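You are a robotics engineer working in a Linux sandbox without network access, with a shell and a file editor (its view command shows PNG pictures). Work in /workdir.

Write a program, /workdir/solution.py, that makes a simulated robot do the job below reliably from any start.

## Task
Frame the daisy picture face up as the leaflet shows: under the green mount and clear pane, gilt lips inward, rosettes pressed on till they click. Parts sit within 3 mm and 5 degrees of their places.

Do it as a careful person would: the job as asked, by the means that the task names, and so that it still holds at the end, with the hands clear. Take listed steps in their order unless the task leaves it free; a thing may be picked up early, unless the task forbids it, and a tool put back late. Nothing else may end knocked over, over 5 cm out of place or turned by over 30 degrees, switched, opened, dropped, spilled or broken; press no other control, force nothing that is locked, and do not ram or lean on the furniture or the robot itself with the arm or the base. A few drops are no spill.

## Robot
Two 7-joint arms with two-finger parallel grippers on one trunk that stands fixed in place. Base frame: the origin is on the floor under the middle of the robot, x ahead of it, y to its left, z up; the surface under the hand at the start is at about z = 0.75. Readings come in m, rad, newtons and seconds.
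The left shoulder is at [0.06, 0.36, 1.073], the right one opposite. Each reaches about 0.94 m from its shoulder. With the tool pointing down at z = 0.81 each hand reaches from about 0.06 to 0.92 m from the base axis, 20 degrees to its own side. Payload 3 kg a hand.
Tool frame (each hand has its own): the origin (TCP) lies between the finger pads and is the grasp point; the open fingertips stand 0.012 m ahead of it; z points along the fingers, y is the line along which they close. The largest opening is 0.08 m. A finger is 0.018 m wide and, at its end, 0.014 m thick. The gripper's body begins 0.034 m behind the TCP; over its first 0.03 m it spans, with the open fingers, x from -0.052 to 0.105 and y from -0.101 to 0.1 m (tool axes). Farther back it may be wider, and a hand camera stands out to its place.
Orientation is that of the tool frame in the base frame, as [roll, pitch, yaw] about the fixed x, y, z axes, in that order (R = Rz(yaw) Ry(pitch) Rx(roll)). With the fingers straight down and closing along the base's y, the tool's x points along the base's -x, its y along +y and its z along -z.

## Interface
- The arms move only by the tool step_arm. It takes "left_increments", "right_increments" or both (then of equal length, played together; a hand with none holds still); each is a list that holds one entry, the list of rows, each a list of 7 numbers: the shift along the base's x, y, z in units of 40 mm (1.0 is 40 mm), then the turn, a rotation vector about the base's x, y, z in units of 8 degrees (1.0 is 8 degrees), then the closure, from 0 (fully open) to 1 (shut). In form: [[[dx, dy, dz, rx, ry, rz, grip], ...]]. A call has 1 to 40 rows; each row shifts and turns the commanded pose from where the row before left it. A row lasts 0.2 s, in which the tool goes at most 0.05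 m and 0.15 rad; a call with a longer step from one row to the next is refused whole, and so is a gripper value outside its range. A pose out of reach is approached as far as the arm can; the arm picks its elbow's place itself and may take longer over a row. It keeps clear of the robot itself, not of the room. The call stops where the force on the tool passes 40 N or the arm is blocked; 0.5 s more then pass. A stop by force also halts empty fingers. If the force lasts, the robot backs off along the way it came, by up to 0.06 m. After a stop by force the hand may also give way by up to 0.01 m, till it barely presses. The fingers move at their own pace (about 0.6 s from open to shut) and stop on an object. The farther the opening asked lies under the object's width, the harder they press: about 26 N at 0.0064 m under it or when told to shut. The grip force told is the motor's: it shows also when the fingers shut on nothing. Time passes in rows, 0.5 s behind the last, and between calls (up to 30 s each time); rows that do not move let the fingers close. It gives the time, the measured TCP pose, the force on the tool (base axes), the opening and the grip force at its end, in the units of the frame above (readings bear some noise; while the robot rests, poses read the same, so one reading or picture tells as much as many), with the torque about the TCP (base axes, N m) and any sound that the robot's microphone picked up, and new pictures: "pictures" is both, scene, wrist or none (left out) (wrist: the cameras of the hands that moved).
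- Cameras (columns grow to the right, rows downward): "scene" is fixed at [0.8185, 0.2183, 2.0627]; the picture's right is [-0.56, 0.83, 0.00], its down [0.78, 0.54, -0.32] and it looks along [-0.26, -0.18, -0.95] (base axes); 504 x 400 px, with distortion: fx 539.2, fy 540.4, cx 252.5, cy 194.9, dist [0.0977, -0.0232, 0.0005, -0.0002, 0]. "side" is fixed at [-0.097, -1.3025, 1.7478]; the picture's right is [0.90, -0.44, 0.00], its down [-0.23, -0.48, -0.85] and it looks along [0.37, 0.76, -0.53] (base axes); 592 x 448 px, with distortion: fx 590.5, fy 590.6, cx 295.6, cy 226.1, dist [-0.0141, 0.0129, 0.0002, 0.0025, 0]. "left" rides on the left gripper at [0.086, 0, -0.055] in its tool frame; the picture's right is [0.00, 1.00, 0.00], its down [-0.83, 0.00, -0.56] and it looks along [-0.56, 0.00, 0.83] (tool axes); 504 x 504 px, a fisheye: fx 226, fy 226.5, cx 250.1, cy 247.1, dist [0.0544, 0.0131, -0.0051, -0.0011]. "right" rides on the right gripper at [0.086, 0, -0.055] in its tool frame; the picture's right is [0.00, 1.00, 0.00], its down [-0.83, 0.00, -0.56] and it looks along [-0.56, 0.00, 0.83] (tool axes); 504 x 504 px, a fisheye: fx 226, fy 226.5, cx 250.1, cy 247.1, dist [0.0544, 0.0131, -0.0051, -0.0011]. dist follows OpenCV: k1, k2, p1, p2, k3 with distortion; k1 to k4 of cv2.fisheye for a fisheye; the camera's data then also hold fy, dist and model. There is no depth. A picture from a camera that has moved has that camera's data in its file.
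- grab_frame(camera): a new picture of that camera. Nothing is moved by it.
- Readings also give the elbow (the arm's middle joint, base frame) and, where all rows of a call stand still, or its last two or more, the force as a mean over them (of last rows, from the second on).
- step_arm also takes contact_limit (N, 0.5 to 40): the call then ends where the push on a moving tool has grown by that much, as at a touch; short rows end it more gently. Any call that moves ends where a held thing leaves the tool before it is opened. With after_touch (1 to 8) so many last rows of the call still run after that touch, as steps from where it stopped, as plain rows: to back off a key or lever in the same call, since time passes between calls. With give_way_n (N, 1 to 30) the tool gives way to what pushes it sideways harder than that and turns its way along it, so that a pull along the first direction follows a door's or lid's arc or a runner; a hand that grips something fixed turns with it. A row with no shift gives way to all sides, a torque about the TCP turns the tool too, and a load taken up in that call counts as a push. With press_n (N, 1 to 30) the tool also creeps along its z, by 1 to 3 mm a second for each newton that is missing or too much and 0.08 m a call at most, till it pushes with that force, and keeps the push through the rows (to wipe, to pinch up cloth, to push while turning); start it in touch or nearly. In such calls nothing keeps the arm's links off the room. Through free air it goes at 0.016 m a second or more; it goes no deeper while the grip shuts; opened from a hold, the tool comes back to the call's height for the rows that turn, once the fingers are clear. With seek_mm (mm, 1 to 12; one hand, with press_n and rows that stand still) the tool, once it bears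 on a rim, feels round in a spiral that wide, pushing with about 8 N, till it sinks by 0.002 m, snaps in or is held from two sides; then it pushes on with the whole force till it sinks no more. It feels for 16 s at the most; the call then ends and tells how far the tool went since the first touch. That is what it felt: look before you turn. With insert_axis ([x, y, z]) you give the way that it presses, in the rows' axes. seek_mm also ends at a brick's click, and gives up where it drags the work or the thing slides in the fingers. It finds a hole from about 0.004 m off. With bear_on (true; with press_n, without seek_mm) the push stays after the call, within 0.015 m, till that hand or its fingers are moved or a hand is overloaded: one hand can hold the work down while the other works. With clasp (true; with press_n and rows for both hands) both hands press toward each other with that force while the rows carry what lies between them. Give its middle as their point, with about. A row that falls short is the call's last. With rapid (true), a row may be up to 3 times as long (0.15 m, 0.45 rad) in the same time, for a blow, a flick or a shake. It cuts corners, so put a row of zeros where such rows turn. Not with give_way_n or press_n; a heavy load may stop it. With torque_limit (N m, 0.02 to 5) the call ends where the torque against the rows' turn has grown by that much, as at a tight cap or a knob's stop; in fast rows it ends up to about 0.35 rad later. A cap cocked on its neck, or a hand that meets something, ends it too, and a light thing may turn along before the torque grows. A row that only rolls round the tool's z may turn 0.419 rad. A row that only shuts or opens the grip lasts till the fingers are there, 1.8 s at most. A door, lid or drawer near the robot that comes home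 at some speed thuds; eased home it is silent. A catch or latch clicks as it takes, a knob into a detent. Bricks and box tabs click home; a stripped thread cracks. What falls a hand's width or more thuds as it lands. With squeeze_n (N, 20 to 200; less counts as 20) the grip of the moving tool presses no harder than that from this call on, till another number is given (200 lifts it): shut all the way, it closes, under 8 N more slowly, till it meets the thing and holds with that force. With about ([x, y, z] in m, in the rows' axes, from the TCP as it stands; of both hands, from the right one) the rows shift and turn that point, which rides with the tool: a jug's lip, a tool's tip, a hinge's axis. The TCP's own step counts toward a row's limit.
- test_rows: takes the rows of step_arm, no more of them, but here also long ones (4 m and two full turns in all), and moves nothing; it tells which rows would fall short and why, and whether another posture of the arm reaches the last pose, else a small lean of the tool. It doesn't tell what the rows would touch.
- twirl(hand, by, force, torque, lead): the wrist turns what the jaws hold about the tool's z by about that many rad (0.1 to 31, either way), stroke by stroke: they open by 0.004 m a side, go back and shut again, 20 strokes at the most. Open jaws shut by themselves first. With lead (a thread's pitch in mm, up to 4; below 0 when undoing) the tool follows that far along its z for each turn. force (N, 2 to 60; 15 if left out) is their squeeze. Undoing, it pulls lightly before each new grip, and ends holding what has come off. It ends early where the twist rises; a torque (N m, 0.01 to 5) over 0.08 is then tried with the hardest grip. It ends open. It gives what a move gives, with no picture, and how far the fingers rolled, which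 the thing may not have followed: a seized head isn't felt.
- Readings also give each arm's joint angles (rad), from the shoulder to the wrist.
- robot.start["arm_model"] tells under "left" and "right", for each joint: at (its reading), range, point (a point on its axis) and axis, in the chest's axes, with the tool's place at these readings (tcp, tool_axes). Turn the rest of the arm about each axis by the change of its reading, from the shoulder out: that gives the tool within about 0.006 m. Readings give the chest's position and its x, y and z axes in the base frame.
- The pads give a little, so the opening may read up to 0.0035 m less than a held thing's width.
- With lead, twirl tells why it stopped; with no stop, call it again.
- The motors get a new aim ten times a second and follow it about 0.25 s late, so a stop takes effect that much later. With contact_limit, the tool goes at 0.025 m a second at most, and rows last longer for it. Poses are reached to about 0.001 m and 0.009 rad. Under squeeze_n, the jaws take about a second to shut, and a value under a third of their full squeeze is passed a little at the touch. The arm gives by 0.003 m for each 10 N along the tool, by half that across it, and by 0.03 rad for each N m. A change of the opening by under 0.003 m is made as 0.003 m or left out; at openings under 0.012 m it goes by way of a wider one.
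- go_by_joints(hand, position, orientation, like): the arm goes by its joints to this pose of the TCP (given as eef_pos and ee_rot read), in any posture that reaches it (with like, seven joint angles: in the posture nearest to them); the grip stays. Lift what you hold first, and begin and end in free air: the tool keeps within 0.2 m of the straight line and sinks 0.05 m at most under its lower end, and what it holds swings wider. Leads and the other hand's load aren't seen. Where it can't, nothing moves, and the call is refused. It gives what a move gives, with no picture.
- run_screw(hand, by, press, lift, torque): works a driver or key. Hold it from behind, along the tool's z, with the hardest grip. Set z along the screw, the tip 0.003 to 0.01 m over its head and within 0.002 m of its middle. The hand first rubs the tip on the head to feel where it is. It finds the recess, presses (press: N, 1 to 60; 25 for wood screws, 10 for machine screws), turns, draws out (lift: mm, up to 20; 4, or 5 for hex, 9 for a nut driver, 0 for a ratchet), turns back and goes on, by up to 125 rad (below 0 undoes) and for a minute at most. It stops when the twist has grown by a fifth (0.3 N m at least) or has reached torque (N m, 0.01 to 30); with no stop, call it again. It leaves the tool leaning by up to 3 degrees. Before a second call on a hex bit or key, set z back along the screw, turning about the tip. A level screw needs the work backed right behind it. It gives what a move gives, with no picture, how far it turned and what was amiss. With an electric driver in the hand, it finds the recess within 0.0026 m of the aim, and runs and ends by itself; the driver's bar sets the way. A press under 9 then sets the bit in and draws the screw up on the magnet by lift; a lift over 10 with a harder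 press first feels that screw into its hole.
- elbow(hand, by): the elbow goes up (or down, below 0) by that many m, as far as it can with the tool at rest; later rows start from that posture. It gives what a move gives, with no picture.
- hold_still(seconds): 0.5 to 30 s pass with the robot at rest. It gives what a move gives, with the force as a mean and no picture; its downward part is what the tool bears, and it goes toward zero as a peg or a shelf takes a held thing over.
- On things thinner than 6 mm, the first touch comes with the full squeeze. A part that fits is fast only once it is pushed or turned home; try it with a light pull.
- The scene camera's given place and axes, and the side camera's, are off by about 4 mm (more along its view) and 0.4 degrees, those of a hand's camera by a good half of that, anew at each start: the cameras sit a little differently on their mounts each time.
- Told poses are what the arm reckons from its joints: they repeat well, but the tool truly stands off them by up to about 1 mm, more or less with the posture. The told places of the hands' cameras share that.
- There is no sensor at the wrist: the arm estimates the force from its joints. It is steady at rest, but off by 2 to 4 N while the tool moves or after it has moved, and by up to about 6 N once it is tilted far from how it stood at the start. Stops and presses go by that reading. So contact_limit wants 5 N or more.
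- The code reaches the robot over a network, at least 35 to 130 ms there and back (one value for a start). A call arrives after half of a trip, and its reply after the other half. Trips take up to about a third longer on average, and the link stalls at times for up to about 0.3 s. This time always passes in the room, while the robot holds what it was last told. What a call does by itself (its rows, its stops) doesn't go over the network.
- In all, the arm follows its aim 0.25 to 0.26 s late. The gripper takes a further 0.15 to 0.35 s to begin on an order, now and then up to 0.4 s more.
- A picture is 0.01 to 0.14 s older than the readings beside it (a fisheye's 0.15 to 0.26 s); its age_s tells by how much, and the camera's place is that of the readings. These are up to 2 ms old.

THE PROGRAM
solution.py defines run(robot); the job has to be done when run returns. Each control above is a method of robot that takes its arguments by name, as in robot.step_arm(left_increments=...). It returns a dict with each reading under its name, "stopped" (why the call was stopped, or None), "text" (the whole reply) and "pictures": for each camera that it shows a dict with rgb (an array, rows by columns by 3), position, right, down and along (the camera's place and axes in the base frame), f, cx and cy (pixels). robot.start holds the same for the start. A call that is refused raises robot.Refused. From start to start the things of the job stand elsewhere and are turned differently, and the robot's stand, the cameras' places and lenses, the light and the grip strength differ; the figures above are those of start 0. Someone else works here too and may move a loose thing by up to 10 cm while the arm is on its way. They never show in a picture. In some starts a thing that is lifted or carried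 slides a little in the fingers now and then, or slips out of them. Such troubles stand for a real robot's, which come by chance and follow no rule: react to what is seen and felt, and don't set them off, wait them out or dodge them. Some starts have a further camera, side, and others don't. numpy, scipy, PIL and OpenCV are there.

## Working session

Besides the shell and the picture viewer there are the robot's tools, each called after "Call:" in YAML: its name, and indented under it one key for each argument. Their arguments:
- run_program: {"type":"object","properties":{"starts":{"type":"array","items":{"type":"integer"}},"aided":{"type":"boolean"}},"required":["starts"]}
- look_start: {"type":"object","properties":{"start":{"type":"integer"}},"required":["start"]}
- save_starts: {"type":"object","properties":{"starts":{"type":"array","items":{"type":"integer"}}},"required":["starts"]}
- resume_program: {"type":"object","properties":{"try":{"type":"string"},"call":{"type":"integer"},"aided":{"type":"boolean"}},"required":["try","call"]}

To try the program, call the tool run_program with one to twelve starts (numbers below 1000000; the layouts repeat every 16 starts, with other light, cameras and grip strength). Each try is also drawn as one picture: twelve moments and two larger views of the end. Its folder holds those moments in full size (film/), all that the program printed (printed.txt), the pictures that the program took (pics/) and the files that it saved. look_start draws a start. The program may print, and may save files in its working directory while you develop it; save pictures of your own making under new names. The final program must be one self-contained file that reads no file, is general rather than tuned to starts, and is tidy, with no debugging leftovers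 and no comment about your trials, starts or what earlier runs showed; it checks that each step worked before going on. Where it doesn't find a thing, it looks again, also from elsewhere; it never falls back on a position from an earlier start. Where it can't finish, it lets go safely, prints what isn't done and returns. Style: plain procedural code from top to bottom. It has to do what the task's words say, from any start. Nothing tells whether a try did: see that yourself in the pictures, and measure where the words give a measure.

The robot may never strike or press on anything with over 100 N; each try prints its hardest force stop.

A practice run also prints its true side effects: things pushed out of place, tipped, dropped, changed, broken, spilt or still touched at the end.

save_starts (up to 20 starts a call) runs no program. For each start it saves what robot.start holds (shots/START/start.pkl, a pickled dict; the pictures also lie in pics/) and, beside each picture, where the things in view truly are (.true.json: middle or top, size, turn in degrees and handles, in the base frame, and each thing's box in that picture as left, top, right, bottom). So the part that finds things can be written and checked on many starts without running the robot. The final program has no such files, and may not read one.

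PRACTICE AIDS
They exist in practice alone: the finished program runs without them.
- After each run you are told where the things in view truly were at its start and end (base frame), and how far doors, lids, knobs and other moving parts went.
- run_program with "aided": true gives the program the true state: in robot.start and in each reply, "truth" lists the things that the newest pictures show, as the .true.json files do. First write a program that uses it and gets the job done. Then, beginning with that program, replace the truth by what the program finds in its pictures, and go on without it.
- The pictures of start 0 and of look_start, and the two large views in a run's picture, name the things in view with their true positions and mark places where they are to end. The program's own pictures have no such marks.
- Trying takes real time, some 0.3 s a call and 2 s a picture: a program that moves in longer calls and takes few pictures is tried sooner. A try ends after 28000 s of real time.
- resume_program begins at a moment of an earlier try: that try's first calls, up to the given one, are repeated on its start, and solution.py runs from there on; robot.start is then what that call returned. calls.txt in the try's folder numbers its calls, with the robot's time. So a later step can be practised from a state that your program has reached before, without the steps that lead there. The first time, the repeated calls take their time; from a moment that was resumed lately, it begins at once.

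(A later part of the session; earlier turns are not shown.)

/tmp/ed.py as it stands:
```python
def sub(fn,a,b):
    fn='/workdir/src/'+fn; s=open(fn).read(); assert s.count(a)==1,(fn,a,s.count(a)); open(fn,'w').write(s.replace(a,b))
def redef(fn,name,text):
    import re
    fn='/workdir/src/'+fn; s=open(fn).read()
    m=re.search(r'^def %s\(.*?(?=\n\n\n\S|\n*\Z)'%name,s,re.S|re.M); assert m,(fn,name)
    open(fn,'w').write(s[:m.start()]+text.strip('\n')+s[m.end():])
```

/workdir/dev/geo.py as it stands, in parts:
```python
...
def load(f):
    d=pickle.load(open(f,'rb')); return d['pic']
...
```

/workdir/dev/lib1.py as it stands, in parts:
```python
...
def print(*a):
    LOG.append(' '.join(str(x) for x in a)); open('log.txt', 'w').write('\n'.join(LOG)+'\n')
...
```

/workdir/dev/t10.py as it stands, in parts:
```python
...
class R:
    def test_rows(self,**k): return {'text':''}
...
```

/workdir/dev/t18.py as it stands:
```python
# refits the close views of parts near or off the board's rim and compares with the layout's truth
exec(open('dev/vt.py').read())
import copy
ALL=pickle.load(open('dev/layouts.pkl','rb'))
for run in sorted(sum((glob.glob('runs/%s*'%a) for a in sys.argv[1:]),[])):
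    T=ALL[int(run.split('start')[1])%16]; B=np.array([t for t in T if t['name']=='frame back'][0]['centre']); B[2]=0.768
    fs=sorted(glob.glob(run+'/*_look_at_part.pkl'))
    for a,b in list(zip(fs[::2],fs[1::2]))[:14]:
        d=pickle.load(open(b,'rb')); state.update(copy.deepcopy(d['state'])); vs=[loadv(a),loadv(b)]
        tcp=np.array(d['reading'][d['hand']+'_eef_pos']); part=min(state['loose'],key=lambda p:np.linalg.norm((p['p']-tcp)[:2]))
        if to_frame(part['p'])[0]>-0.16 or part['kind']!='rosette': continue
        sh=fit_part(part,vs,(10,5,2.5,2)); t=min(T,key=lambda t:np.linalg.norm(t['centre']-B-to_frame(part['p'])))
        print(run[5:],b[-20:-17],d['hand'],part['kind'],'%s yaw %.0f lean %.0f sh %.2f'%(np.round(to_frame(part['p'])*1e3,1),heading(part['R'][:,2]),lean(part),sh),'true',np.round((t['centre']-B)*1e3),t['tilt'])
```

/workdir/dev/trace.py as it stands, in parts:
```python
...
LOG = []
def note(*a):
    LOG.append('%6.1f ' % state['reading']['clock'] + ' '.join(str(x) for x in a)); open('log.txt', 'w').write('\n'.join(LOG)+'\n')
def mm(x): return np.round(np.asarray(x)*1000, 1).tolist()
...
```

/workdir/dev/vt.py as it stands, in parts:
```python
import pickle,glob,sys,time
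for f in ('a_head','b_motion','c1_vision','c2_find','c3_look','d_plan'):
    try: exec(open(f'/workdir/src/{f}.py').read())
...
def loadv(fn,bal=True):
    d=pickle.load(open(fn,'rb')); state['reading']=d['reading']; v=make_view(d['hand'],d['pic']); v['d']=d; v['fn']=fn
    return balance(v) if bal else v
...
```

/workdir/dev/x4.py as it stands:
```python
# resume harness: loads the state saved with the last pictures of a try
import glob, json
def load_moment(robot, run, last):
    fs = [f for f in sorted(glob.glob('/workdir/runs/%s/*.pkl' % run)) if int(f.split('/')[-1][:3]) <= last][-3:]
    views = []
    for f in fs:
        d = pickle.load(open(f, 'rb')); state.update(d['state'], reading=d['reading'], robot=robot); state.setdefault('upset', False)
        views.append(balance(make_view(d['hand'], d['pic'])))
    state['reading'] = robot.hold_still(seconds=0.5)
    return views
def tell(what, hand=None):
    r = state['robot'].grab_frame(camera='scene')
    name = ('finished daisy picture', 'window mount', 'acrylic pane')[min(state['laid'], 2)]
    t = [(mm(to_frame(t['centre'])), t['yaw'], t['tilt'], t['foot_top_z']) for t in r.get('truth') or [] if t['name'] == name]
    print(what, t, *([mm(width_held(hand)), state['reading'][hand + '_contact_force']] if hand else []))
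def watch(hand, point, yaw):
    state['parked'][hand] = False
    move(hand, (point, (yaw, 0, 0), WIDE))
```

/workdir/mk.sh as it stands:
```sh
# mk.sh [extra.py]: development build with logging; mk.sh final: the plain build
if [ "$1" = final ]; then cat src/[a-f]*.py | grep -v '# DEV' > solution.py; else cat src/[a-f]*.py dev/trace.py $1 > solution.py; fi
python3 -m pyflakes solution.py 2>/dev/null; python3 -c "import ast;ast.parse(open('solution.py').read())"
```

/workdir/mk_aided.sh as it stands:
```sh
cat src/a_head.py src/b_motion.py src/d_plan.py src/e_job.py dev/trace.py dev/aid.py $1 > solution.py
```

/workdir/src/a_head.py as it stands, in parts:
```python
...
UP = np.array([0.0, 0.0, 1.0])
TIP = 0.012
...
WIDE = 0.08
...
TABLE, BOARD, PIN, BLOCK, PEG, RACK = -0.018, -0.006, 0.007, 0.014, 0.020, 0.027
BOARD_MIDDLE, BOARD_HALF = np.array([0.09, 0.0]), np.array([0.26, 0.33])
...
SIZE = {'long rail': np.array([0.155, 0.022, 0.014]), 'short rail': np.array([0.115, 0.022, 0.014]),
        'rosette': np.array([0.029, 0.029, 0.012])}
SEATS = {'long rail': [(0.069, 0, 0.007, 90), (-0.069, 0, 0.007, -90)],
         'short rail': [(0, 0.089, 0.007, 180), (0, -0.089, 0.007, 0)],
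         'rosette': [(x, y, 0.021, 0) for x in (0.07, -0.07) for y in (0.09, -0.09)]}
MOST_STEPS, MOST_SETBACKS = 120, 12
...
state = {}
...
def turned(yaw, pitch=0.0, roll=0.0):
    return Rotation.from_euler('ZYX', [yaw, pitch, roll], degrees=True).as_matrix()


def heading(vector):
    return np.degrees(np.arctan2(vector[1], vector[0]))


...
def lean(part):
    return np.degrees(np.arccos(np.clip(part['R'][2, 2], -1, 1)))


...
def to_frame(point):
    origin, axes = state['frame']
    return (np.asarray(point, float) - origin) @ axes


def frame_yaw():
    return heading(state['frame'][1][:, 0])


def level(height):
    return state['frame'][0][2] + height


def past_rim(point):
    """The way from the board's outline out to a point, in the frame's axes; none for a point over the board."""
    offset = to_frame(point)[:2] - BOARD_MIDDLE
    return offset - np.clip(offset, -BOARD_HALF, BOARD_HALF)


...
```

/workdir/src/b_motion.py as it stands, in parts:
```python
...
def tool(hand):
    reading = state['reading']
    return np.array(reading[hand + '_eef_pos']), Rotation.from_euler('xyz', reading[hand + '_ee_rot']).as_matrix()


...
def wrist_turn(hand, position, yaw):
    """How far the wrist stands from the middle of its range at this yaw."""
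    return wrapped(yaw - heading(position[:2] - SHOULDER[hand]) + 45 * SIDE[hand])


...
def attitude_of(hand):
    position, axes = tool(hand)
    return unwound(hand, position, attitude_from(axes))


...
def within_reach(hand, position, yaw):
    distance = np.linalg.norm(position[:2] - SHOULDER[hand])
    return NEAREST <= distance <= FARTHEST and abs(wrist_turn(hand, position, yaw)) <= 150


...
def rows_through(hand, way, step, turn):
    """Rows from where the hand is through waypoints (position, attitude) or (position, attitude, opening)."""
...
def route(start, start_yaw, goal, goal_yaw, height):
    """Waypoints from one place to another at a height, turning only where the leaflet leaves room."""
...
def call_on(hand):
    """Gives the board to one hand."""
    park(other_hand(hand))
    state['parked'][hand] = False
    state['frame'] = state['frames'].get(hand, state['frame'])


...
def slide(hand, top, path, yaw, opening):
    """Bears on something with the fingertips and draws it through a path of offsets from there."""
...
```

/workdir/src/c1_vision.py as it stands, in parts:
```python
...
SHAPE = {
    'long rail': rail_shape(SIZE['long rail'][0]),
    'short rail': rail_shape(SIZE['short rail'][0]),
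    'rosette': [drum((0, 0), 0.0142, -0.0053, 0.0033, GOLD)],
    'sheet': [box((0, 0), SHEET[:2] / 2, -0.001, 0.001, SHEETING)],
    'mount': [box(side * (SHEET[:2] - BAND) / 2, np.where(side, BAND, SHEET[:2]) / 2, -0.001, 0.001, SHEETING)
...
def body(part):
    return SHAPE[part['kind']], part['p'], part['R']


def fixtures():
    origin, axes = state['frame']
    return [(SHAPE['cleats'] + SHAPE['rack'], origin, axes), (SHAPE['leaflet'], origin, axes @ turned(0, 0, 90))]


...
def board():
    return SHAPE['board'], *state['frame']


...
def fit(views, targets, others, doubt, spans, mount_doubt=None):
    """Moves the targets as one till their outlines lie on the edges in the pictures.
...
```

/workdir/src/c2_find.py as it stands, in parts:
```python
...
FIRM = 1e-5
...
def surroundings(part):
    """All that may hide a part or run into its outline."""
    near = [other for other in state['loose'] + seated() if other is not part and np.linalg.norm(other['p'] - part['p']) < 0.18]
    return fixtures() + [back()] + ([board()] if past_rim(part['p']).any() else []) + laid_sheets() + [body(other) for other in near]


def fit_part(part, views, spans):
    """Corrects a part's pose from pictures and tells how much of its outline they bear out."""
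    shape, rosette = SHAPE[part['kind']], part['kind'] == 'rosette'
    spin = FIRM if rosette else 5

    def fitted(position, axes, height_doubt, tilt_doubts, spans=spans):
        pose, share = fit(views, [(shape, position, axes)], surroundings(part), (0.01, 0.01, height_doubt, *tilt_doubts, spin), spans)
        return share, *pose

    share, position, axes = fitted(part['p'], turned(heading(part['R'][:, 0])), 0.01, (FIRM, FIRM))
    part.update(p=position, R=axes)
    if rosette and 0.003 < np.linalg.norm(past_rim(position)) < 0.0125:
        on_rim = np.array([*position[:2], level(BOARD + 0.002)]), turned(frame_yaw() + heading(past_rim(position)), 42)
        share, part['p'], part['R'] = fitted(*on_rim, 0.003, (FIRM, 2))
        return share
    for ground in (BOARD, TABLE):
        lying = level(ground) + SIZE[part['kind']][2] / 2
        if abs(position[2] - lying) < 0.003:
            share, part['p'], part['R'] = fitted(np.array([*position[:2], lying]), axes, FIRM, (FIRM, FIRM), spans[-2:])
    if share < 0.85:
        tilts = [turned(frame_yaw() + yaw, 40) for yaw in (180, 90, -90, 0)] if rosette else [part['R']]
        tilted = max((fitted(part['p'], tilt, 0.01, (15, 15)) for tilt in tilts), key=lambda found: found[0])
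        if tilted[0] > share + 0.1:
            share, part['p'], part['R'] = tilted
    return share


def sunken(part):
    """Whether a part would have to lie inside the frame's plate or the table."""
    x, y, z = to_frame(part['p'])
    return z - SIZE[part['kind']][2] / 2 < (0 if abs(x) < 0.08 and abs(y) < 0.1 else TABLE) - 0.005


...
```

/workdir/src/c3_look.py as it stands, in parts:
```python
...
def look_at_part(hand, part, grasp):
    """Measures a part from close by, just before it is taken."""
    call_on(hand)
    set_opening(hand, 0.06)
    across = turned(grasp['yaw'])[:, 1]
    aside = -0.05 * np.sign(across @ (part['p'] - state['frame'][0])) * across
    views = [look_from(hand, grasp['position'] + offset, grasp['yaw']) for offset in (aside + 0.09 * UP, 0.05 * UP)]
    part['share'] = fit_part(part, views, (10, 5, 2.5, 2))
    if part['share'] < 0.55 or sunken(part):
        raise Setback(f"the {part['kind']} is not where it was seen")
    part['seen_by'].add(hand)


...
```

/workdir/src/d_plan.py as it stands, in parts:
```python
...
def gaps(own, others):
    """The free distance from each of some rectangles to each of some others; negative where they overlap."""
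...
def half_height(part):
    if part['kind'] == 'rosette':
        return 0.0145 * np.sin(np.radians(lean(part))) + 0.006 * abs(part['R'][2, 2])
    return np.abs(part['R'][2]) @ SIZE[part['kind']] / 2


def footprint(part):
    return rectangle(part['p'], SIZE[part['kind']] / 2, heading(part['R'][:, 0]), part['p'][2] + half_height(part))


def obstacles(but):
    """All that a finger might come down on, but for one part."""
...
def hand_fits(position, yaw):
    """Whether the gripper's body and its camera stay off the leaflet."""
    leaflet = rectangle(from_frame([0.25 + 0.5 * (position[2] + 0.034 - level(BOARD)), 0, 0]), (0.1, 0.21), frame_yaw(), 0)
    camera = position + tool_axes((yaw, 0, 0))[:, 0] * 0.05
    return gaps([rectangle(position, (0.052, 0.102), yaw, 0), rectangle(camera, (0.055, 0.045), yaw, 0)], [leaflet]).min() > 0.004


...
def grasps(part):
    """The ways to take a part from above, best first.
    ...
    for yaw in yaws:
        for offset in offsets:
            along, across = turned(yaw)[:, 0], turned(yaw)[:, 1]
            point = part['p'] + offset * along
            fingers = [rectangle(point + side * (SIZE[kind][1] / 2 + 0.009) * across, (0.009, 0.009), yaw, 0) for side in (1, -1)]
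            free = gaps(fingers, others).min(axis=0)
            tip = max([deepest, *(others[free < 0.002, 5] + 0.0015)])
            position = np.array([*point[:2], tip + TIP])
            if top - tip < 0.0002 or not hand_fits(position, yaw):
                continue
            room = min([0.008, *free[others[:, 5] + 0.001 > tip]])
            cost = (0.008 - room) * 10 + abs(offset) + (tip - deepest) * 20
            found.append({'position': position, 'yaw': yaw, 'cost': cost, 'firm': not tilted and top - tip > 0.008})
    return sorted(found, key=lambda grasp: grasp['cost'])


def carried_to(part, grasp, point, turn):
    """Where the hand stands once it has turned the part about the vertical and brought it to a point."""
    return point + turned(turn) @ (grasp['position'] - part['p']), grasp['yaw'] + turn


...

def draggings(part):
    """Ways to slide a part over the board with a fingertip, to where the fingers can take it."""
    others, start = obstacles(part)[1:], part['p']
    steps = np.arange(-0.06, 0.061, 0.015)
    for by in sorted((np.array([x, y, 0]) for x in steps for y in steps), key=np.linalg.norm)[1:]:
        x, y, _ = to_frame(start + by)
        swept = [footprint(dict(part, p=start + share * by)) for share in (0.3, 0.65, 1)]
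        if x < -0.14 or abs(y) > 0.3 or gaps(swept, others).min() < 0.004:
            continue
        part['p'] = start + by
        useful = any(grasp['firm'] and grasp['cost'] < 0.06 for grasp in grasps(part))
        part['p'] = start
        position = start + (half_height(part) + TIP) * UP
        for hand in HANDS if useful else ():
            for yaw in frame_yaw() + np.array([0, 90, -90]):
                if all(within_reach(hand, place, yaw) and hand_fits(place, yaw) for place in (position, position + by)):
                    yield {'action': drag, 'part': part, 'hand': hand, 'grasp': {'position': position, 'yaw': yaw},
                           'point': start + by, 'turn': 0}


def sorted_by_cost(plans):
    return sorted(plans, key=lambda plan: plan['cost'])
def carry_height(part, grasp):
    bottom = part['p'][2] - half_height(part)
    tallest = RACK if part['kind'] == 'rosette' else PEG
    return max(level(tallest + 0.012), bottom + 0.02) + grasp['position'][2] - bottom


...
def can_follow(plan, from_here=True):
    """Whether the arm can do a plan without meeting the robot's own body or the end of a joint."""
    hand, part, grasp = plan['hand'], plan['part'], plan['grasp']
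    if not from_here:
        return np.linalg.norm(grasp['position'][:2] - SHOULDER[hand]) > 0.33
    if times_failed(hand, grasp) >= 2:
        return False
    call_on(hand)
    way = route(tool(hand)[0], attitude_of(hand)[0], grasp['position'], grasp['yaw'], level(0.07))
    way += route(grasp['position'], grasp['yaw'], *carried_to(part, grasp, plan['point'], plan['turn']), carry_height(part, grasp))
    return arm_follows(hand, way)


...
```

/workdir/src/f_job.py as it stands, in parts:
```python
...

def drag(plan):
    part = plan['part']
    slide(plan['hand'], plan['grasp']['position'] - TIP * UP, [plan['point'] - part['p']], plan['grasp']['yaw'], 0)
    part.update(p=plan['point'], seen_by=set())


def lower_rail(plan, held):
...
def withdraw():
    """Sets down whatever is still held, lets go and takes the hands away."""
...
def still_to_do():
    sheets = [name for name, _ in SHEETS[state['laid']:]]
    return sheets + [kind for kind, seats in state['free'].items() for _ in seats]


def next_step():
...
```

```bash
cd /workdir && python3 - <<'E'
exec(open('/tmp/ed.py').read())
sub('c2_find.py','''        on_rim = np.array([*position[:2], level(BOARD + 0.002)]), turned(frame_yaw() + heading(past_rim(position)), 42)
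        share, part['p'], part['R'] = fitted(*on_rim, 0.003, (FIRM, 2))
        return share
''','''        on_rim, outward = np.array([*position[:2], level(BOARD + 0.002)]), frame_yaw() + heading(past_rim(position))
        share, part['p'], part['R'] = best_of(fitted(on_rim, turned(outward, tilt), 0.003, (FIRM, 2), spans[1:]) for tilt in (36, 42, 48))
        return share
''')
sub('c2_find.py',"tilted = max((fitted(part['p'], tilt, 0.01, (15, 15)) for tilt in tilts), key=lambda found: found[0])","tilted = best_of(fitted(part['p'], tilt, 0.01, (15, 15)) for tilt in tilts)")
sub('c2_find.py','''def fit_part(''','''def best_of(fits):
    return max(fits, key=lambda found: found[0])


def fit_part(''')
sub('c3_look.py','''    if part['share'] < 0.55 or sunken(part):''','''    still_there = fit(views[-1:], [body(part)], surroundings(part), [FIRM] * 6, (2,))[1] > 0.4
    if part['share'] < 0.55 or not still_there or sunken(part):''')
sub('d_plan.py',"if top - tip < 0.0002 or","if top - tip < 0.003 or")
redef('d_plan.py','draggings','''
def draggings(part):
    """Ways to slide a part with the fingertips, never toward the table's edge, to where the fingers can take it."""
    start, others = part['p'], obstacles(part)
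    others = others[others[:, 5] > start[2] - half_height(part) + 0.004]
    least = np.minimum(gaps([footprint(part)], others)[0] - 0.002, 0.004)
    yaws = heading(part['R'][:, 0]) + np.array([90, -90, 0] if part['kind'] == 'rosette' else [90, -90])
    position, steps = start + (half_height(part) + TIP) * UP, np.arange(-6, 7) * 0.015
    for x, y in sorted(((x, y) for x in steps for y in steps), key=lambda offset: np.hypot(*offset))[1:]:
        by = state['frame'][1] @ [x, y, 0]
        swept = [footprint(dict(part, p=start + share * by)) for share in (0.25, 0.5, 0.75, 1)]
        tips_off = past_rim(start + by).any() and not past_rim(start).any()
        if (x < 0 and to_frame(start + by)[0] < -0.14) or tips_off or (gaps(swept, others) < least).any():
            continue
        part['p'] = start + by
        useful = any(grasp['firm'] and grasp['cost'] < 0.06 for grasp in grasps(part))
        part['p'] = start
        for hand, yaw in ((hand, yaw) for hand in HANDS for yaw in yaws if useful):
            if all(within_reach(hand, place, yaw) and hand_fits(place, yaw) for place in (position, position + by)):
                yield {'action': drag, 'part': part, 'hand': hand, 'grasp': {'position': position, 'yaw': yaw}, 'point': start + by, 'turn': 0}
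''')
redef('f_job.py','drag','''
def drag(plan):
    part, grasp = plan['part'], plan['grasp']
    slide(plan['hand'], grasp['position'] - TIP * UP, [plan['point'] - part['p']], grasp['yaw'], 0 if part['kind'] == 'rosette' else 0.04)
    part.update(p=plan['point'], seen_by=set())
''')
E
python3 dev/t18.py 021_start116 016_start103 021_start112; grep -n "look_at_held\|grab" runs/021_start108/calls.txt | sed -n '30,36p'; head -3 runs/021_start108/calls.txt; cat dev/x5.py
```

```text
016_start103 049 left rosette [-179.6   58.1   -4.2] yaw 180 lean 31 sh 0.91 true [-177.   60.   -4.] 42
021_start112 050 left rosette [-176.2  -34.7   -3.9] yaw 180 lean 35 sh 0.88 true [-178.  -35.   -4.] 40
021_start112 055 left rosette [-177.4  126.8   -5.1] yaw -179 lean 34 sh 0.90 true [-179.  125.   -5.] 38
021_start116 053 left rosette [-175.3  -41.9   -4.7] yaw 178 lean 38 sh 0.63 true [-177.  -43.   -4.] 48
231:231 420.9 s grab_frame
243:243 437.2 s grab_frame
260:260 465.2 s grab_frame
263:263 467.7 s grab_frame
270:270 480.8 s grab_frame
273:273 483.4 s grab_frame
288:288 515.9 s grab_frame
1 3.0 s step_arm
2 4.3 s go_by_joints
3 6.5 s step_arm
def run(robot):
    views = load_moment(robot, '020_start0', 14)
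    pose = from_frame([-0.0005, 0.0651, 0.0129]), turned(0.4, -0.4, 7.8)
    tell('start')
    park('left')
    plan = first_feasible(pinches(*pose)); hand = plan['hand']; print(plan['option'], hand)
    measured_in = state['frame'][0]
    call_on(hand)
    offset = state['frame'][0] - measured_in
    high, near, at_edge = ((position + offset, *rest) for position, *rest in plan['approach'])
    move(hand, high)
    move(hand, (near[0] + 0.02 * UP, *near[1:]), step=0.02)
    move(hand, near, at_edge, step=0.005, contact_limit=9)
    tell('at edge %s' % mm(tool(hand)[0] - at_edge[0]), hand); snap(hand)
    for w in (0.026, 0.022, 0.018, 0.012, 0.0):
        set_opening(hand, w); tell('closed to %s' % w, hand); snap(hand)
```

```bash
cd /workdir && cat > /tmp/t.py <<'E'
exec(open('dev/vt.py').read())
import copy
for run,n in (('021_start116',53),('016_start103',49),('021_start112',50)):
    a,b=[glob.glob('runs/%s/%03d_*.pkl'%(run,k))[0] for k in (n-1,n)]
    d=pickle.load(open(b,'rb')); state.update(copy.deepcopy(d['state'])); vs=[loadv(a),loadv(b)]
    tcp=np.array(d['reading'][d['hand']+'_eef_pos']); part=min(state['loose'],key=lambda p:np.linalg.norm((p['p']-tcp)[:2]))
    print(np.round(to_frame(part['p'])*1e3,1))
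    pose,sh=fit(vs,[(SHAPE['rosette'],part['p'],np.eye(3))],surroundings(part),(0.01,0.01,0.01,FIRM,FIRM,FIRM),(10,5,2.5,2)); print('flat',np.round(to_frame(pose[0])*1e3,1),sh)
    for tilt in (36,42,48):
      for brd in (0,1):
        p=np.array([*pose[0][:2],level(-0.004)])
        q,sh=fit(vs,[(SHAPE['rosette'],p,turned(180,tilt))],fixtures()+[board()]*brd,(0.01,0.01,0.003,FIRM,2,FIRM),(5,2.5,2)); print(tilt,brd,np.round(to_frame(q[0])*1e3,1),round(lean({'R':q[1]})),'%.2f'%sh,len(state['debug'][1]))
E
python3 /tmp/t.py
```

```text
[-175.9  -42.1   -3.9]
flat [-171.6  -42.4   -9.2] 0.5185185185185185
36 0 [-175.2  -42.    -4.3] 36 0.61 78
36 1 [-174.9  -41.9   -4.3] 36 0.63 71
42 0 [-176.2  -41.9   -4. ] 44 0.91 115
42 1 [-176.2  -41.9   -4.1] 44 0.91 116
48 0 [-176.2  -42.    -4.2] 46 0.90 111
48 1 [-176.2  -42.    -4.2] 46 0.90 111
[-176.7   57.3   -5.7]
flat [-178.1   58.1   -8.6] 0.6666666666666666
36 0 [-179.7   58.1   -4.2] 31 0.91 111
36 1 [-179.7   58.1   -4.2] 31 0.91 111
42 0 [-179.9   58.1   -4.9] 34 0.81 115
42 1 [-179.9   58.1   -4.9] 34 0.81 115
48 0 [-179.    58.2   -6.4] 44 0.49 78
48 1 [-179.    58.2   -6.4] 44 0.49 78
[-175.9  -35.    -3. ]
flat [-173.6  -34.7   -7.9] 0.6268656716417911
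36 0 [-176.2  -34.7   -3.9] 35 0.88 111
36 1 [-176.2  -34.7   -3.9] 35 0.89 111
42 0 [-176.2  -34.7   -4.2] 38 0.88 111
42 1 [-176.2  -34.7   -4.2] 38 0.88 109
48 0 [-176.3  -34.8   -4.8] 41 0.81 100
48 1 [-176.2  -34.8   -4.8] 41 0.75 97
```

```bash
cd /workdir && python3 - <<'E'
exec(open('/tmp/ed.py').read())
redef('a_head.py','past_rim','''
def past_rim(point, inset=0.0):
    """The way from the board's outline out to a point, in the frame's axes; none for a point over the board."""
    offset = to_frame(point)[:2] - BOARD_MIDDLE
    return offset - np.clip(offset, inset - BOARD_HALF, BOARD_HALF - inset)
''')
redef('c2_find.py','fit_part','''
def fit_part(part, views, spans):
    """Corrects a part's pose from pictures and rates the result by the share of its outline that they bear out.

    Poses in which it lies flat or leans on the board's rim are preferred to others.
    """
    shape, rosette = SHAPE[part['kind']], part['kind'] == 'rosette'

    def fitted(height, axes, height_doubt, tilt_doubts, spans, penalty=0.0):
        doubt = (0.01, 0.01, height_doubt, *tilt_doubts, FIRM if rosette else 5)
        pose, share = fit(views, [(shape, np.array([*part['p'][:2], height]), axes)], surroundings(part), doubt, spans)
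        return share - penalty, *pose

    fits = [fitted(part['p'][2], turned(heading(part['R'][:, 0])), 0.01, (FIRM, FIRM), spans, 0.1)]
    _, part['p'], part['R'] = fits[0]
    for height in level(np.array([BOARD, TABLE]) + SIZE[part['kind']][2] / 2):
        if abs(part['p'][2] - height) < 0.003:
            fits.append(fitted(height, part['R'], FIRM, (FIRM, FIRM), spans[-2:]))
    outward = past_rim(part['p'], 0.004)
    if rosette and 0 < np.linalg.norm(outward) < 0.018:
        fits += [fitted(level(BOARD + 0.002), turned(frame_yaw() + heading(outward), tilt), 0.003, (FIRM, 2), spans[1:]) for tilt in (38, 45)]
    if best_of(fits)[0] < 0.8:
        tilts = [turned(frame_yaw() + yaw, 40) for yaw in (180, 90, -90, 0)] if rosette else [part['R']]
        fits += [fitted(part['p'][2], tilt, 0.01, (15, 15), spans, 0.15) for tilt in tilts]
    share, part['p'], part['R'] = best_of(fits)
    return share
''')
E
python3 dev/t18.py 021 016 | awk '{$3="";$4="";print}'; python3 - <<'E'
import pickle,glob
for n in (21,30): 
    d=pickle.load(open(glob.glob('/workdir/runs/021_start108/%03d_*.pkl'%n)[0],'rb')); print(n,d['reading']['clock'])
E
sed -n '243,262p' runs/021_start108/calls.txt | tr '\n' ';'; sed -n 54,64p runs/021_start108/log.txt
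```

```text
016_start100 038   [-161.4 -239.5 -0. ] yaw 151 lean 0 sh 0.97 true [-158. -241. 0.] 0
016_start100 044   [-176.5 -42. -4.1] yaw -180 lean 45 sh 0.92 true [-177. -43. -4.] 48
016_start101 053   [-176.6 -119.3 -4.4] yaw -180 lean 41 sh 0.98 true [-176. -120. -3.] 46
016_start102 042   [-169. -45.4 -0. ] yaw -128 lean 0 sh 1.00 true [-169. -41. 0.] 0
016_start103 049   [-179.7 58.1 -4.4] yaw 180 lean 32 sh 0.87 true [-177. 60. -4.] 42
016_start104 038   [-165.7 -30.6 0. ] yaw 158 lean 0 sh 1.00 true [-166. -31. 0.] 0
016_start104 044   [-176.8 -95.9 -4.4] yaw 180 lean 38 sh 0.89 true [-177. -95. -4.] 40
016_start105 038   [-164.2 20.2 -0. ] yaw -119 lean 0 sh 1.00 true [-164. 21. 0.] 0
016_start105 044   [-166.4 185.2 -0. ] yaw 5 lean 0 sh 0.97 true [-168. 185. 0.] 0
016_start107 055   [-168.6 -1.4 0. ] yaw 171 lean 0 sh 1.00 true [-169. -2. 0.] 0
021_start109 079   [-168.2 -237.8 -0. ] yaw -171 lean 0 sh 1.00 true [-166. -240. 0.] 0
021_start110 047   [-180.3 -4.6 -4.5] yaw -180 lean 39 sh 0.99 true [-179. -8. -5.] 37
021_start110 056   [-187.7 -0.8 -12. ] yaw -142 lean 0 sh 0.90 true [-179. -8. -5.] 37
021_start111 040   [-165.2 -56.3 -0. ] yaw -19 lean 0 sh 1.00 true [-165. -57. 0.] 0
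021_start111 046   [-176.6 38. -4.6] yaw -180 lean 39 sh 0.99 true [-177. 38. -4.] 42
021_start112 050   [-176.2 -34.7 -4. ] yaw 180 lean 36 sh 0.90 true [-178. -35. -4.] 40
021_start112 055   [-177.5 126.8 -5.3] yaw -179 lean 35 sh 0.91 true [-179. 125. -5.] 38
021_start113 047   [-161.7 143.9 -0. ] yaw 126 lean 0 sh 0.57 true [-160. 146. 0.] 0
021_start113 062   [-175. 49.9 -4.2] yaw -180 lean 43 sh 0.99 true [-176. 49. -3.] 46
021_start114 053   [-161.9 -22.9 0. ] yaw 1 lean 0 sh 1.00 true [-161. -22. 0.] 0
021_start115 044   [-179.1 -183. -4.3] yaw -180 lean 44 sh 0.99 true [-178. -184. -5.] 41
021_start116 053   [-176.1 -41.9 -4. ] yaw -180 lean 45 sh 0.92 true [-177. -43. -4.] 48
021_start117 046   [-176.1 -120.3 -4. ] yaw 180 lean 41 sh 0.98 true [-176. -120. -3.] 46
021_start118 110   [-169.6 -42.2 -0. ] yaw -43 lean 0 sh 1.00 true [-169. -41. 0.] 0
21 309.7
30 437.1
243 437.2 s grab_frame;244 438.6 s step_arm;245 439.4 s step_arm;246 440.2 s step_arm;247 442.2 s step_arm;248 445.4 s step_arm;249 447.1 s step_arm;250 448.3 s step_arm;251 449.5 s step_arm;252 450.6 s step_arm;253 452.2 s step_arm;254 457.0 s step_arm;255 458.2 s step_arm;256 458.3 s test_rows;257 459.7 s step_arm;258 464.1 s step_arm;259 465.1 s hold_still;260 465.2 s grab_frame;261 466.6 s step_arm;262 467.7 s hold_still; 420.8 PLAN put_on right short rail (0, -0.089, 0.007, 0) [0.0, 0.0, 7.5] -102 102
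 425.3    free pick_up [0.2, -1.0, -0.3] [0.3, 0.7, 1.6]
 428.8    free pick_up [0.5, -0.2, -0.7] [1.4, 0.7, 1.8]
 437.1   follow [0.2, 0.2, 0.2] -0.24 162
 437.1   held [0.9, -1.2, 7.2] vs plan [0.9, -1.2, 0.3] [0.  0.2 0. ]
 442.2    free lower_rail [0.4, 0.0, 0.9] [0.8, 1.2, 0.4]
 447.1    free lower_rail [-0.6, 0.2, -0.3] [0.0, -0.1, 1.7]
 458.2   felt 0.3
 467.7 close right short rail [-180.2, -234.3, -5.0] yaw 90 lean 34 sh 0.90
 483.3 close left short rail [-181.4, -232.9, -7.0] yaw 90 lean 0 sh 0.79
 489.3 PLAN lay_down right short rail None [0.0, 0.0, 14.5] 90 0
```

```bash
cd /workdir && python3 - <<'E'
exec(open('/tmp/ed.py').read())
redef('f_job.py','run','''
def work():
    """Goes on step by step, looking afresh after each setback, till the job is done or too much has gone wrong."""
    setbacks = 0
    for _ in range(MOST_STEPS):
        if not still_to_do() or setbacks > MOST_SETBACKS:
            return
        try:
            next_step()
        except (Setback, state['robot'].Refused) as setback:
            print('Setback:', setback)
            setbacks += 1
            state['upset'] = True
            withdraw()


def run(robot):
    state.update(robot=robot, reading=robot.start, opening=dict.fromkeys(HANDS, WIDE), parked=dict.fromkeys(HANDS, False),
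                 clicked=False, mount={}, board_colour={}, frame=None, frames={}, laid=0, surveyed=False, upset=False,
                 loose=[], failed=[], free={kind: list(seats) for kind, seats in SEATS.items()})
    work()
    withdraw()
    print('Not put in place: ' + ', '.join(still_to_do()) if still_to_do() else 'The picture is framed.')
''')
E
cat > dev/x7.py <<'E'
# goes on from a saved moment till so many things are placed
def run(robot):
    name, last, *more = open('/workdir/dev/moment').read().split()
    load_moment(robot, name, int(last)); state['failed'] = []
    goal = len(still_to_do()) - int(more[0] if more else 1)
    full = globals()['still_to_do']
    globals()['still_to_do'] = lambda: full() if len(full()) > goal else []
    globals()['MOST_SETBACKS'] = 2
    work(); withdraw()
    print('\n'.join(l[:150] for l in LOG if not any(k in l for k in ('  free', 'follow', 'racked False'))))
E
cat > dev/at.py <<'E'
# at.py run picture-number [things]: prepares a resume at that picture
import sys,glob,pickle
run,n=sys.argv[1],int(sys.argv[2])
f=glob.glob('runs/%s/%03d_*.pkl'%(run,n))[0]; t=pickle.load(open(f,'rb'))['reading']['clock']
calls=[l.split() for l in open('runs/%s/calls.txt'%run) if 'grab_frame' in l]
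c=min((c for c in calls if float(c[1])>=t-0.06),key=lambda c:float(c[1]))
open('dev/moment','w').write(' '.join(sys.argv[1:])); print(run,'call',c[0],f)
E
python3 dev/at.py 021_start108 31; sh mk.sh "dev/x4.py dev/x7.py"
```

```text
021_start108 call 260 runs/021_start108/031_look_at_part.pkl
```

Call:
resume_program:
  try: "021_start108"
  call: 260

```text
start 108: the program ran to its end; ended at 586 s after 87 calls; force stops 0; side effects: none; picture: runs/025_start108/film.png
truly, at the start (base frame, m): frame back middle [0.525, -0.08, 0.775], turned -90.0 degrees; finished daisy picture middle [0.515, 0.119, 0.851], turned 90.0 degrees; window mount middle [0.515, 0.174, 0.851], turned -90.0 degrees; acrylic pane middle [0.515, 0.219, 0.851], turned 90.0 degrees; long frame rail middle [0.645, -0.37, 0.769], turned 41.0 degrees; long frame rail middle [0.525, -0.315, 0.769], turned -90.0 degrees; short frame rail middle [0.456, -0.354, 0.769], turned 78.0 degrees; short frame rail middle [0.344, -0.314, 0.757], turned -90.0 degrees; corner rosette middle [0.391, 0.104, 0.768], turned -76.0 degrees; corner rosette middle [0.349, -0.037, 0.765], turned 59.0 degrees; corner rosette middle [0.359, -0.121, 0.768], turned -110.0 degrees; corner rosette middle [0.479, -0.22, 0.768], turned 52.0 degrees; leaflet middle [0.772, -0.08, 0.895], turned -90.0 degrees; framing drawing board middle [0.615, -0.08, 0.773], turned -90.0 degrees
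truly, at the end (base frame, m): frame back middle [0.525, -0.079, 0.775], turned -90.0 degrees; finished daisy picture middle [0.525, -0.08, 0.769], turned -90.0 degrees; window mount middle [0.525, -0.08, 0.771], turned -90.0 degrees; acrylic pane middle [0.525, -0.078, 0.773], turned -90.0 degrees; long frame rail middle [0.456, -0.079, 0.775], turned 90.0 degrees; long frame rail middle [0.594, -0.079, 0.775], turned -90.0 degrees; short frame rail middle [0.525, -0.168, 0.775], turned 180.0 degrees; short frame rail middle [0.344, -0.314, 0.757], turned -90.0 degrees; corner rosette middle [0.391, 0.104, 0.768], turned -76.0 degrees; corner rosette middle [0.349, -0.037, 0.765], turned 58.0 degrees; corner rosette middle [0.359, -0.121, 0.768], turned -110.0 degrees; corner rosette middle [0.479, -0.22, 0.768], turned 52.0 degrees; daisy card set middle [0.64, -0.757, 0.759], turned -93.0 degrees
Setback: there is no way to take a short rail
Setback: there is no way to take a short rail
Setback: there is no way to take a short rail
 473.8 close right short rail [-181.1, -233.7, -11.0] yaw 90 lean 0 sh 0.88
 473.8 RAISE next_step Setback('there is no way to take a short rail')
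 510.9 survey 
         short rail [-180.1, -236.0, -11.0] yaw 90 lean 0 sh 0.83 
         rosette [-176.2, 40.2, -3.6] yaw 180 lean 40 sh 0.93 
     
 523.1 close right short rail [-179.5, -236.0, -11.0] yaw 90 lean 0 sh 0.94
 523.1 RAISE next_step Setback('there is no way to take a short rail')
 569.3 survey 
         short rail [-180.2, -235.3, -11.0] yaw 90 lean 0 sh 0.82 
         rosette [-135.6, 182.7, -0.0] yaw -0 lean 0 sh 0.93 
      
 582.2 close right short rail [-179.8, -235.5, -11.0] yaw 90 lean 0 sh 0.93
 582.2 RAISE next_step Setback('there is no way to take a short rail')
```

```bash
cd /workdir && cat > /tmp/t.py <<'E'
exec(open('dev/vt.py').read())
import copy
fs=sorted(glob.glob('runs/025_start108/*_look_at_part.pkl')); print(fs)
d=pickle.load(open(fs[1],'rb')); state.update(copy.deepcopy(d['state'])); vs=[loadv(fs[0]),loadv(fs[1])]
part=[p for p in state['loose'] if p['kind']=='short rail'][0]
for k in range(2):
    print(to_frame(part['p']),heading(part['R'][:,0]),frame_yaw(),tool('right')[0],attitude_of('right'))
    for pl in list(draggings(part))[:5]: print(pl['hand'],pl['grasp'],pl['point']-part['p'])
    print(len(grasps(part)))
    fit_part(part,vs,(10,5,2.5,2))
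E
python3 /tmp/t.py; grep -c test_rows runs/025_start108/calls.txt; tail -90 runs/025_start108/calls.txt | head -24 | tr '\n' ';'
```

```text
['runs/025_start108/000_look_at_part.pkl', 'runs/025_start108/001_look_at_part.pkl', 'runs/025_start108/009_look_at_part.pkl', 'runs/025_start108/010_look_at_part.pkl', 'runs/025_start108/018_look_at_part.pkl', 'runs/025_start108/019_look_at_part.pkl']
[-0.18112731 -0.23341439 -0.01084834] 90.10015490988451 -0.24425466058217196 [ 0.4159 -0.3026  0.8271] [ 0.14854811  0.34377468 -0.20584389]
25
258 464.1 s step_arm;259 465.1 s hold_still;260 465.2 s grab_frame;261 466.3 s hold_still;262 466.5 s test_rows;263 466.6 s test_rows;264 470.1 s step_arm;265 471.2 s hold_still;266 471.3 s grab_frame;267 472.7 s step_arm;268 473.8 s hold_still;269 473.8 s grab_frame;270 474.2 s test_rows;271 474.3 s test_rows;272 474.4 s test_rows;273 474.4 s test_rows;274 477.4 s step_arm;275 482.0 s step_arm;276 483.1 s hold_still;277 483.1 s grab_frame;278 484.9 s step_arm;279 486.0 s hold_still;280 486.1 s grab_frame;281 488.9 s step_arm;Traceback (most recent call last):
  File "/tmp/t.py", line 8, in <module>
    for pl in list(draggings(part))[:5]: print(pl['hand'],pl['grasp'],pl['point']-part['p'])
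              ~~~~^^^^^^^^^^^^^^^^^
  File "<string>", line 170, in draggings
NameError: name 'drag' is not defined. Did you mean: 'draw'?
```

```bash
cd /workdir && sed -i "s/('a_head','b_motion','c1_vision','c2_find','c3_look','d_plan')/('a_head','b_motion','c1_vision','c2_find','c3_look','d_plan','e_sheets','f_job')/" dev/vt.py && python3 /tmp/t.py
```

```text
['runs/025_start108/000_look_at_part.pkl', 'runs/025_start108/001_look_at_part.pkl', 'runs/025_start108/009_look_at_part.pkl', 'runs/025_start108/010_look_at_part.pkl', 'runs/025_start108/018_look_at_part.pkl', 'runs/025_start108/019_look_at_part.pkl']
[-0.18112731 -0.23341439 -0.01084834] 90.10015490988451 -0.24425466058217196 [ 0.4159 -0.3026  0.8271] [ 0.14854811  0.34377468 -0.20584389]
right {'position': array([ 0.34394604, -0.31446256,  0.77698494]), 'yaw': np.float64(180.1001549098845)} [-0.00031973 -0.07499932 -0.        ]
right {'position': array([ 0.34394604, -0.31446256,  0.77698494]), 'yaw': np.float64(0.10015490988450892)} [-0.00031973 -0.07499932 -0.        ]
right {'position': array([ 0.34394604, -0.31446256,  0.77698494]), 'yaw': np.float64(180.1001549098845)} [-0.00038367 -0.08999918 -0.        ]
right {'position': array([ 0.34394604, -0.31446256,  0.77698494]), 'yaw': np.float64(0.10015490988450892)} [-0.00038367 -0.08999918 -0.        ]
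0
[-0.18112879 -0.23369319 -0.01100009] 89.89512172848728 -0.24425466058217196 [ 0.4159 -0.3026  0.8271] [ 0.14854811  0.34377468 -0.20584389]
right {'position': array([ 0.34394336, -0.31474136,  0.77683318]), 'yaw': np.float64(179.89512172848728)} [-0.00031973 -0.07499932 -0.        ]
right {'position': array([ 0.34394336, -0.31474136,  0.77683318]), 'yaw': np.float64(-0.10487827151271745)} [-0.00031973 -0.07499932 -0.        ]
right {'position': array([ 0.34394336, -0.31474136,  0.77683318]), 'yaw': np.float64(179.89512172848728)} [-0.00038367 -0.08999918 -0.        ]
right {'position': array([ 0.34394336, -0.31474136,  0.77683318]), 'yaw': np.float64(-0.10487827151271745)} [-0.00038367 -0.08999918 -0.        ]
0
```

```bash
cd /workdir && cat > dev/x8.py <<'E'
def run(robot):
    load_moment(robot, '021_start108', 31)
    for hand, y in (('right', -0.3145), ('right', -0.39), ('right', -0.43), ('left', -0.28), ('left', -0.355)):
        call_on(hand)
        for yaw in (0, 90, 180, -90):
            g = np.array([0.344, y, 0.777])
            way = route(tool(hand)[0], attitude_of(hand)[0], g, yaw, level(0.07))
            t = robot.test_rows(**{hand + '_increments': [rows_through(hand, way, 1.0, 60)]})['text']
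            print(hand, y, yaw, within_reach(hand, g, yaw), round(wrist_turn(hand, g, yaw)), t[:230].replace('\n', ' ') if 'fall short' in t else 'ok')
E
sh mk.sh "dev/x4.py dev/x8.py"
```

```text
(no output)
```

Call:
resume_program:
  try: "021_start108"
  call: 260

```text
start 108: the program ran to its end; ended at 472 s after 22 calls; force stops 0; side effects: none; picture: runs/026_start108/film.png
truly, at the start (base frame, m): frame back middle [0.525, -0.08, 0.775], turned -90.0 degrees; finished daisy picture middle [0.515, 0.119, 0.851], turned 90.0 degrees; window mount middle [0.515, 0.174, 0.851], turned -90.0 degrees; acrylic pane middle [0.515, 0.219, 0.851], turned 90.0 degrees; long frame rail middle [0.645, -0.37, 0.769], turned 41.0 degrees; long frame rail middle [0.525, -0.315, 0.769], turned -90.0 degrees; short frame rail middle [0.456, -0.354, 0.769], turned 78.0 degrees; short frame rail middle [0.344, -0.314, 0.757], turned -90.0 degrees; corner rosette middle [0.391, 0.104, 0.768], turned -76.0 degrees; corner rosette middle [0.349, -0.037, 0.765], turned 59.0 degrees; corner rosette middle [0.359, -0.121, 0.768], turned -110.0 degrees; corner rosette middle [0.479, -0.22, 0.768], turned 52.0 degrees; leaflet middle [0.772, -0.08, 0.895], turned -90.0 degrees; framing drawing board middle [0.615, -0.08, 0.773], turned -90.0 degrees
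truly, at the end (base frame, m): frame back middle [0.525, -0.079, 0.775], turned -90.0 degrees; finished daisy picture middle [0.525, -0.08, 0.769], turned -90.0 degrees; window mount middle [0.525, -0.08, 0.771], turned -90.0 degrees; acrylic pane middle [0.525, -0.078, 0.773], turned -90.0 degrees; long frame rail middle [0.456, -0.079, 0.775], turned 90.0 degrees; long frame rail middle [0.594, -0.079, 0.775], turned -90.0 degrees; short frame rail middle [0.525, -0.168, 0.775], turned 180.0 degrees; short frame rail middle [0.344, -0.314, 0.757], turned -90.0 degrees; corner rosette middle [0.391, 0.104, 0.768], turned -76.0 degrees; corner rosette middle [0.349, -0.037, 0.765], turned 58.0 degrees; corner rosette middle [0.359, -0.121, 0.768], turned -110.0 degrees; corner rosette middle [0.479, -0.22, 0.768], turned 52.0 degrees; daisy card set middle [0.64, -0.757, 0.759], turned -93.0 degrees
right -0.3145 0 True -54 ok
right -0.3145 90 True 36 ok
right -0.3145 180 True 126 right hand would fall short: row 5 (row 5: joint 3, 7 at its end (1 is at the shoulder); short by 0.007 m and 0.0 rad; another posture of the arm reaches the last pose)
right -0.3145 -90 True -144 ok
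right -0.39 0 True -39 ok
right -0.39 90 True 51 ok
right -0.39 180 True 141 right hand would fall short: row 5 (row 5: the arm would meet the robot's body; short by 0.037 m and 0.0 rad; another posture of the arm reaches the last pose)
right -0.39 -90 True -129 ok
right -0.43 0 True -31 ok
right -0.43 90 True 59 ok
right -0.43 180 True 149 right hand would fall short: row 5 (row 5: joint 4 at its end (1 is at the shoulder); short by 0.036 m and 0.0 rad; another posture of the arm reaches the last pose)
right -0.43 -90 True -121 ok
left -0.28 0 True 111 ok
left -0.28 90 False -159 ok
left -0.28 180 True -69 ok
left -0.28 -90 True 21 ok
left -0.355 0 True 113 ok
left -0.355 90 False -157 ok
left -0.355 180 True -67 ok
left -0.355 -90 True 23 ok
```

```bash
cd /workdir && python3 - <<'E'
exec(open('/tmp/ed.py').read())
sub('d_plan.py','''    way += route(grasp['position'], grasp['yaw'], *carried_to(part, grasp, plan['point'], plan['turn']), carry_height(part, grasp))
    return arm_follows(hand, way)''','''    height = grasp['position'][2] if plan['action'] is drag else carry_height(part, grasp)
    return arm_follows(hand, way + route(grasp['position'], grasp['yaw'], *carried_to(part, grasp, plan['point'], plan['turn']), height))''')
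E
cat >> dev/trace.py <<'E'
def arm_follows(hand, way):
    t = state['robot'].test_rows(**{hand + '_increments': [rows_through(hand, way, 1.0, 60)]})['text']
    if 'fall short' in t: note('   refused', hand, mm(way[-1][0]), np.round(way[-1][1]), len(way), t[t.find('(') :][:90].replace('\n', ' '))
    return 'fall short' not in t
E
sh mk.sh "dev/x4.py dev/x7.py"
```

```text
(no output)
```

Call:
resume_program:
  try: "021_start108"
  call: 260

```text
start 108: the program ran to its end; ended at 587 s after 87 calls; force stops 0; side effects: none; picture: runs/027_start108/film.png
truly, at the start (base frame, m): frame back middle [0.525, -0.08, 0.775], turned -90.0 degrees; finished daisy picture middle [0.515, 0.119, 0.851], turned 90.0 degrees; window mount middle [0.515, 0.174, 0.851], turned -90.0 degrees; acrylic pane middle [0.515, 0.219, 0.851], turned 90.0 degrees; long frame rail middle [0.645, -0.37, 0.769], turned 41.0 degrees; long frame rail middle [0.525, -0.315, 0.769], turned -90.0 degrees; short frame rail middle [0.456, -0.354, 0.769], turned 78.0 degrees; short frame rail middle [0.344, -0.314, 0.757], turned -90.0 degrees; corner rosette middle [0.391, 0.104, 0.768], turned -76.0 degrees; corner rosette middle [0.349, -0.037, 0.765], turned 59.0 degrees; corner rosette middle [0.359, -0.121, 0.768], turned -110.0 degrees; corner rosette middle [0.479, -0.22, 0.768], turned 52.0 degrees; leaflet middle [0.772, -0.08, 0.895], turned -90.0 degrees; framing drawing board middle [0.615, -0.08, 0.773], turned -90.0 degrees
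truly, at the end (base frame, m): frame back middle [0.525, -0.079, 0.775], turned -90.0 degrees; finished daisy picture middle [0.525, -0.08, 0.769], turned -90.0 degrees; window mount middle [0.525, -0.08, 0.771], turned -90.0 degrees; acrylic pane middle [0.525, -0.078, 0.773], turned -90.0 degrees; long frame rail middle [0.456, -0.079, 0.775], turned 90.0 degrees; long frame rail middle [0.594, -0.079, 0.775], turned -90.0 degrees; short frame rail middle [0.525, -0.168, 0.775], turned 180.0 degrees; short frame rail middle [0.344, -0.314, 0.757], turned -90.0 degrees; corner rosette middle [0.391, 0.104, 0.768], turned -76.0 degrees; corner rosette middle [0.349, -0.037, 0.765], turned 58.0 degrees; corner rosette middle [0.359, -0.121, 0.768], turned -110.0 degrees; corner rosette middle [0.479, -0.22, 0.768], turned 52.0 degrees; daisy card set middle [0.64, -0.757, 0.759], turned -93.0 degrees
 and 0.0 rad; anothe
 473.7    refused right [343.7, -404.9, 776.8] [180.   0.   0.] 9 (row 7: joint 4 at its end (1 is at the shoulder); short by 0.029 m and 0.0 rad; ano
 473.7    refused right [343.7, -404.9, 776.8] [-0.  0.  0.] 9 (row 5: joint 4 at its end (1 is at the shoulder); short by 0.029 m and 0.0 rad; anothe
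 473.7 RAISE next_step Setback('there is no way to take a short rail')
 513.0 survey 
         short rail [-180.0, -235.9, -11.0] yaw 90 lean 0 sh 0.81 
         rosette [-164.9, -42.5, 0.0] yaw 0 lean 0 sh 0.92 
        
 513.0    refused right [343.1, -389.8, 776.8] [180.   0.   0.] 8 (row 5: joint 4 at its end (1 is at the shoulder); short by 0.029 m and 0.0 rad; ano
 525.5 close right short rail [-179.7, -235.9, -11.0] yaw 90 lean 0 sh 0.92
 525.5    refused right [343.4, -389.8, 776.8] [180.   0.   0.] 9 (row 7: joint 4 at its end (1 is at the shoulder); short by 0.028 m and 0.0 rad; ano
 525.5    refused right [343.4, -389.8, 776.8] [-0.  0.  0.] 9 (row 5: joint 4 at its end (1 is at the shoulder); short by 0.028 m and 0.0 rad; anothe
 525.5    refused right [343.3, -404.8, 776.8] [180.   0.   0.] 9 (row 7: joint 4 at its end (1 is at the shoulder); short by 0.028 m and 0.0 rad; ano
 525.5    refused right [343.3, -404.8, 776.8] [-0.  0.  0.] 9 (row 5: joint 4 at its end (1 is at the shoulder); short by 0.028 m and 0.0 rad; anothe
 525.5 RAISE next_step Setback('there is no way to take a short rail')
 570.7 survey 
         short rail [-180.1, -235.4, -11.0] yaw 90 lean 0 sh 0.82 
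         rosette [-176.2, 40.7, -3.4] yaw 180 lean 39 sh 0.93 
     
 570.7    refused right [343.0, -389.6, 776.8] [180.   0.   0.] 8 (row 5: joint 4 at its end (1 is at the shoulder); short by 0.029 m and 0.0 rad; ano
 583.2 close right short rail [-179.4, -235.8, -11.0] yaw 90 lean 0 sh 0.91
 583.2    refused right [343.6, -389.9, 776.8] [180.   0.   0.] 9 (row 7: joint 4 at its end (1 is at the shoulder); short by 0.028 m and 0.0 rad; ano
 583.2    refused right [343.6, -389.9, 776.8] [-0.  0.  0.] 9 (row 5: joint 4 at its end (1 is at the shoulder); short by 0.028 m and 0.0 rad; anothe
 583.2    refused right [343.5, -404.9, 776.8] [180.   0.   0.] 9 (row 7: joint 4 at its end (1 is at the shoulder); short by 0.028 m and 0.0 rad; ano
 583.2    refused right [343.5, -404.9, 776.8] [-0.  0.  0.] 9 (row 5: joint 4 at its end (1 is at the shoulder); short by 0.028 m and 0.0 rad; anothe
 583.2 RAISE next_step Setback('there is no way to take a short rail')
```

```bash
cd /workdir && python3 - <<'E'
exec(open('/tmp/ed.py').read())
redef('d_plan.py','draggings','''
def draggings(part):
    """Ways to slide a part with the fingertips, never toward the table's edge, to where the fingers can take it."""
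    start, along, others = part['p'], part['R'][:, 0], obstacles(part)
    others = others[others[:, 5] > start[2] - half_height(part) + 0.004]
    least = np.minimum(gaps([footprint(part)], others)[0] - 0.002, 0.004)
    spread, steps = 0.0 if part['kind'] == 'rosette' else 0.03, np.arange(-6, 7) * 0.015
    holds = [(hand, start + side * spread * along + (half_height(part) + TIP) * UP, heading(along) + turn, opening)
             for turn, opening in ((90, spread), (-90, spread), (0, 0), (180, 0)) for side in (0, 1, -1) for hand in HANDS]
    for x, y in sorted(((x, y) for x in steps for y in steps), key=lambda offset: np.hypot(*offset))[1:]:
        by = state['frame'][1] @ [x, y, 0]
        swept = [footprint(dict(part, p=start + share * by)) for share in (0.25, 0.5, 0.75, 1)]
        tips_off = past_rim(start + by).any() and not past_rim(start).any()
        if (x < 0 and to_frame(start + by)[0] < -0.14) or tips_off or (gaps(swept, others) < least).any():
            continue
        part['p'] = start + by
        useful = any(grasp['firm'] and grasp['cost'] < 0.06 for grasp in grasps(part))
        part['p'] = start
        for hand, position, yaw, opening in holds if useful else ():
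            if all(within_reach(hand, place, yaw) and hand_fits(place, yaw) for place in (position, position + by)):
                yield {'action': drag, 'part': part, 'hand': hand, 'grasp': {'position': position, 'yaw': yaw},
                       'point': start + by, 'turn': 0, 'opening': opening}
''')
sub('f_job.py',"0 if part['kind'] == 'rosette' else 0.04)","plan['opening'])")
E
sh mk.sh "dev/x4.py dev/x7.py"
```

```text
(no output)
```

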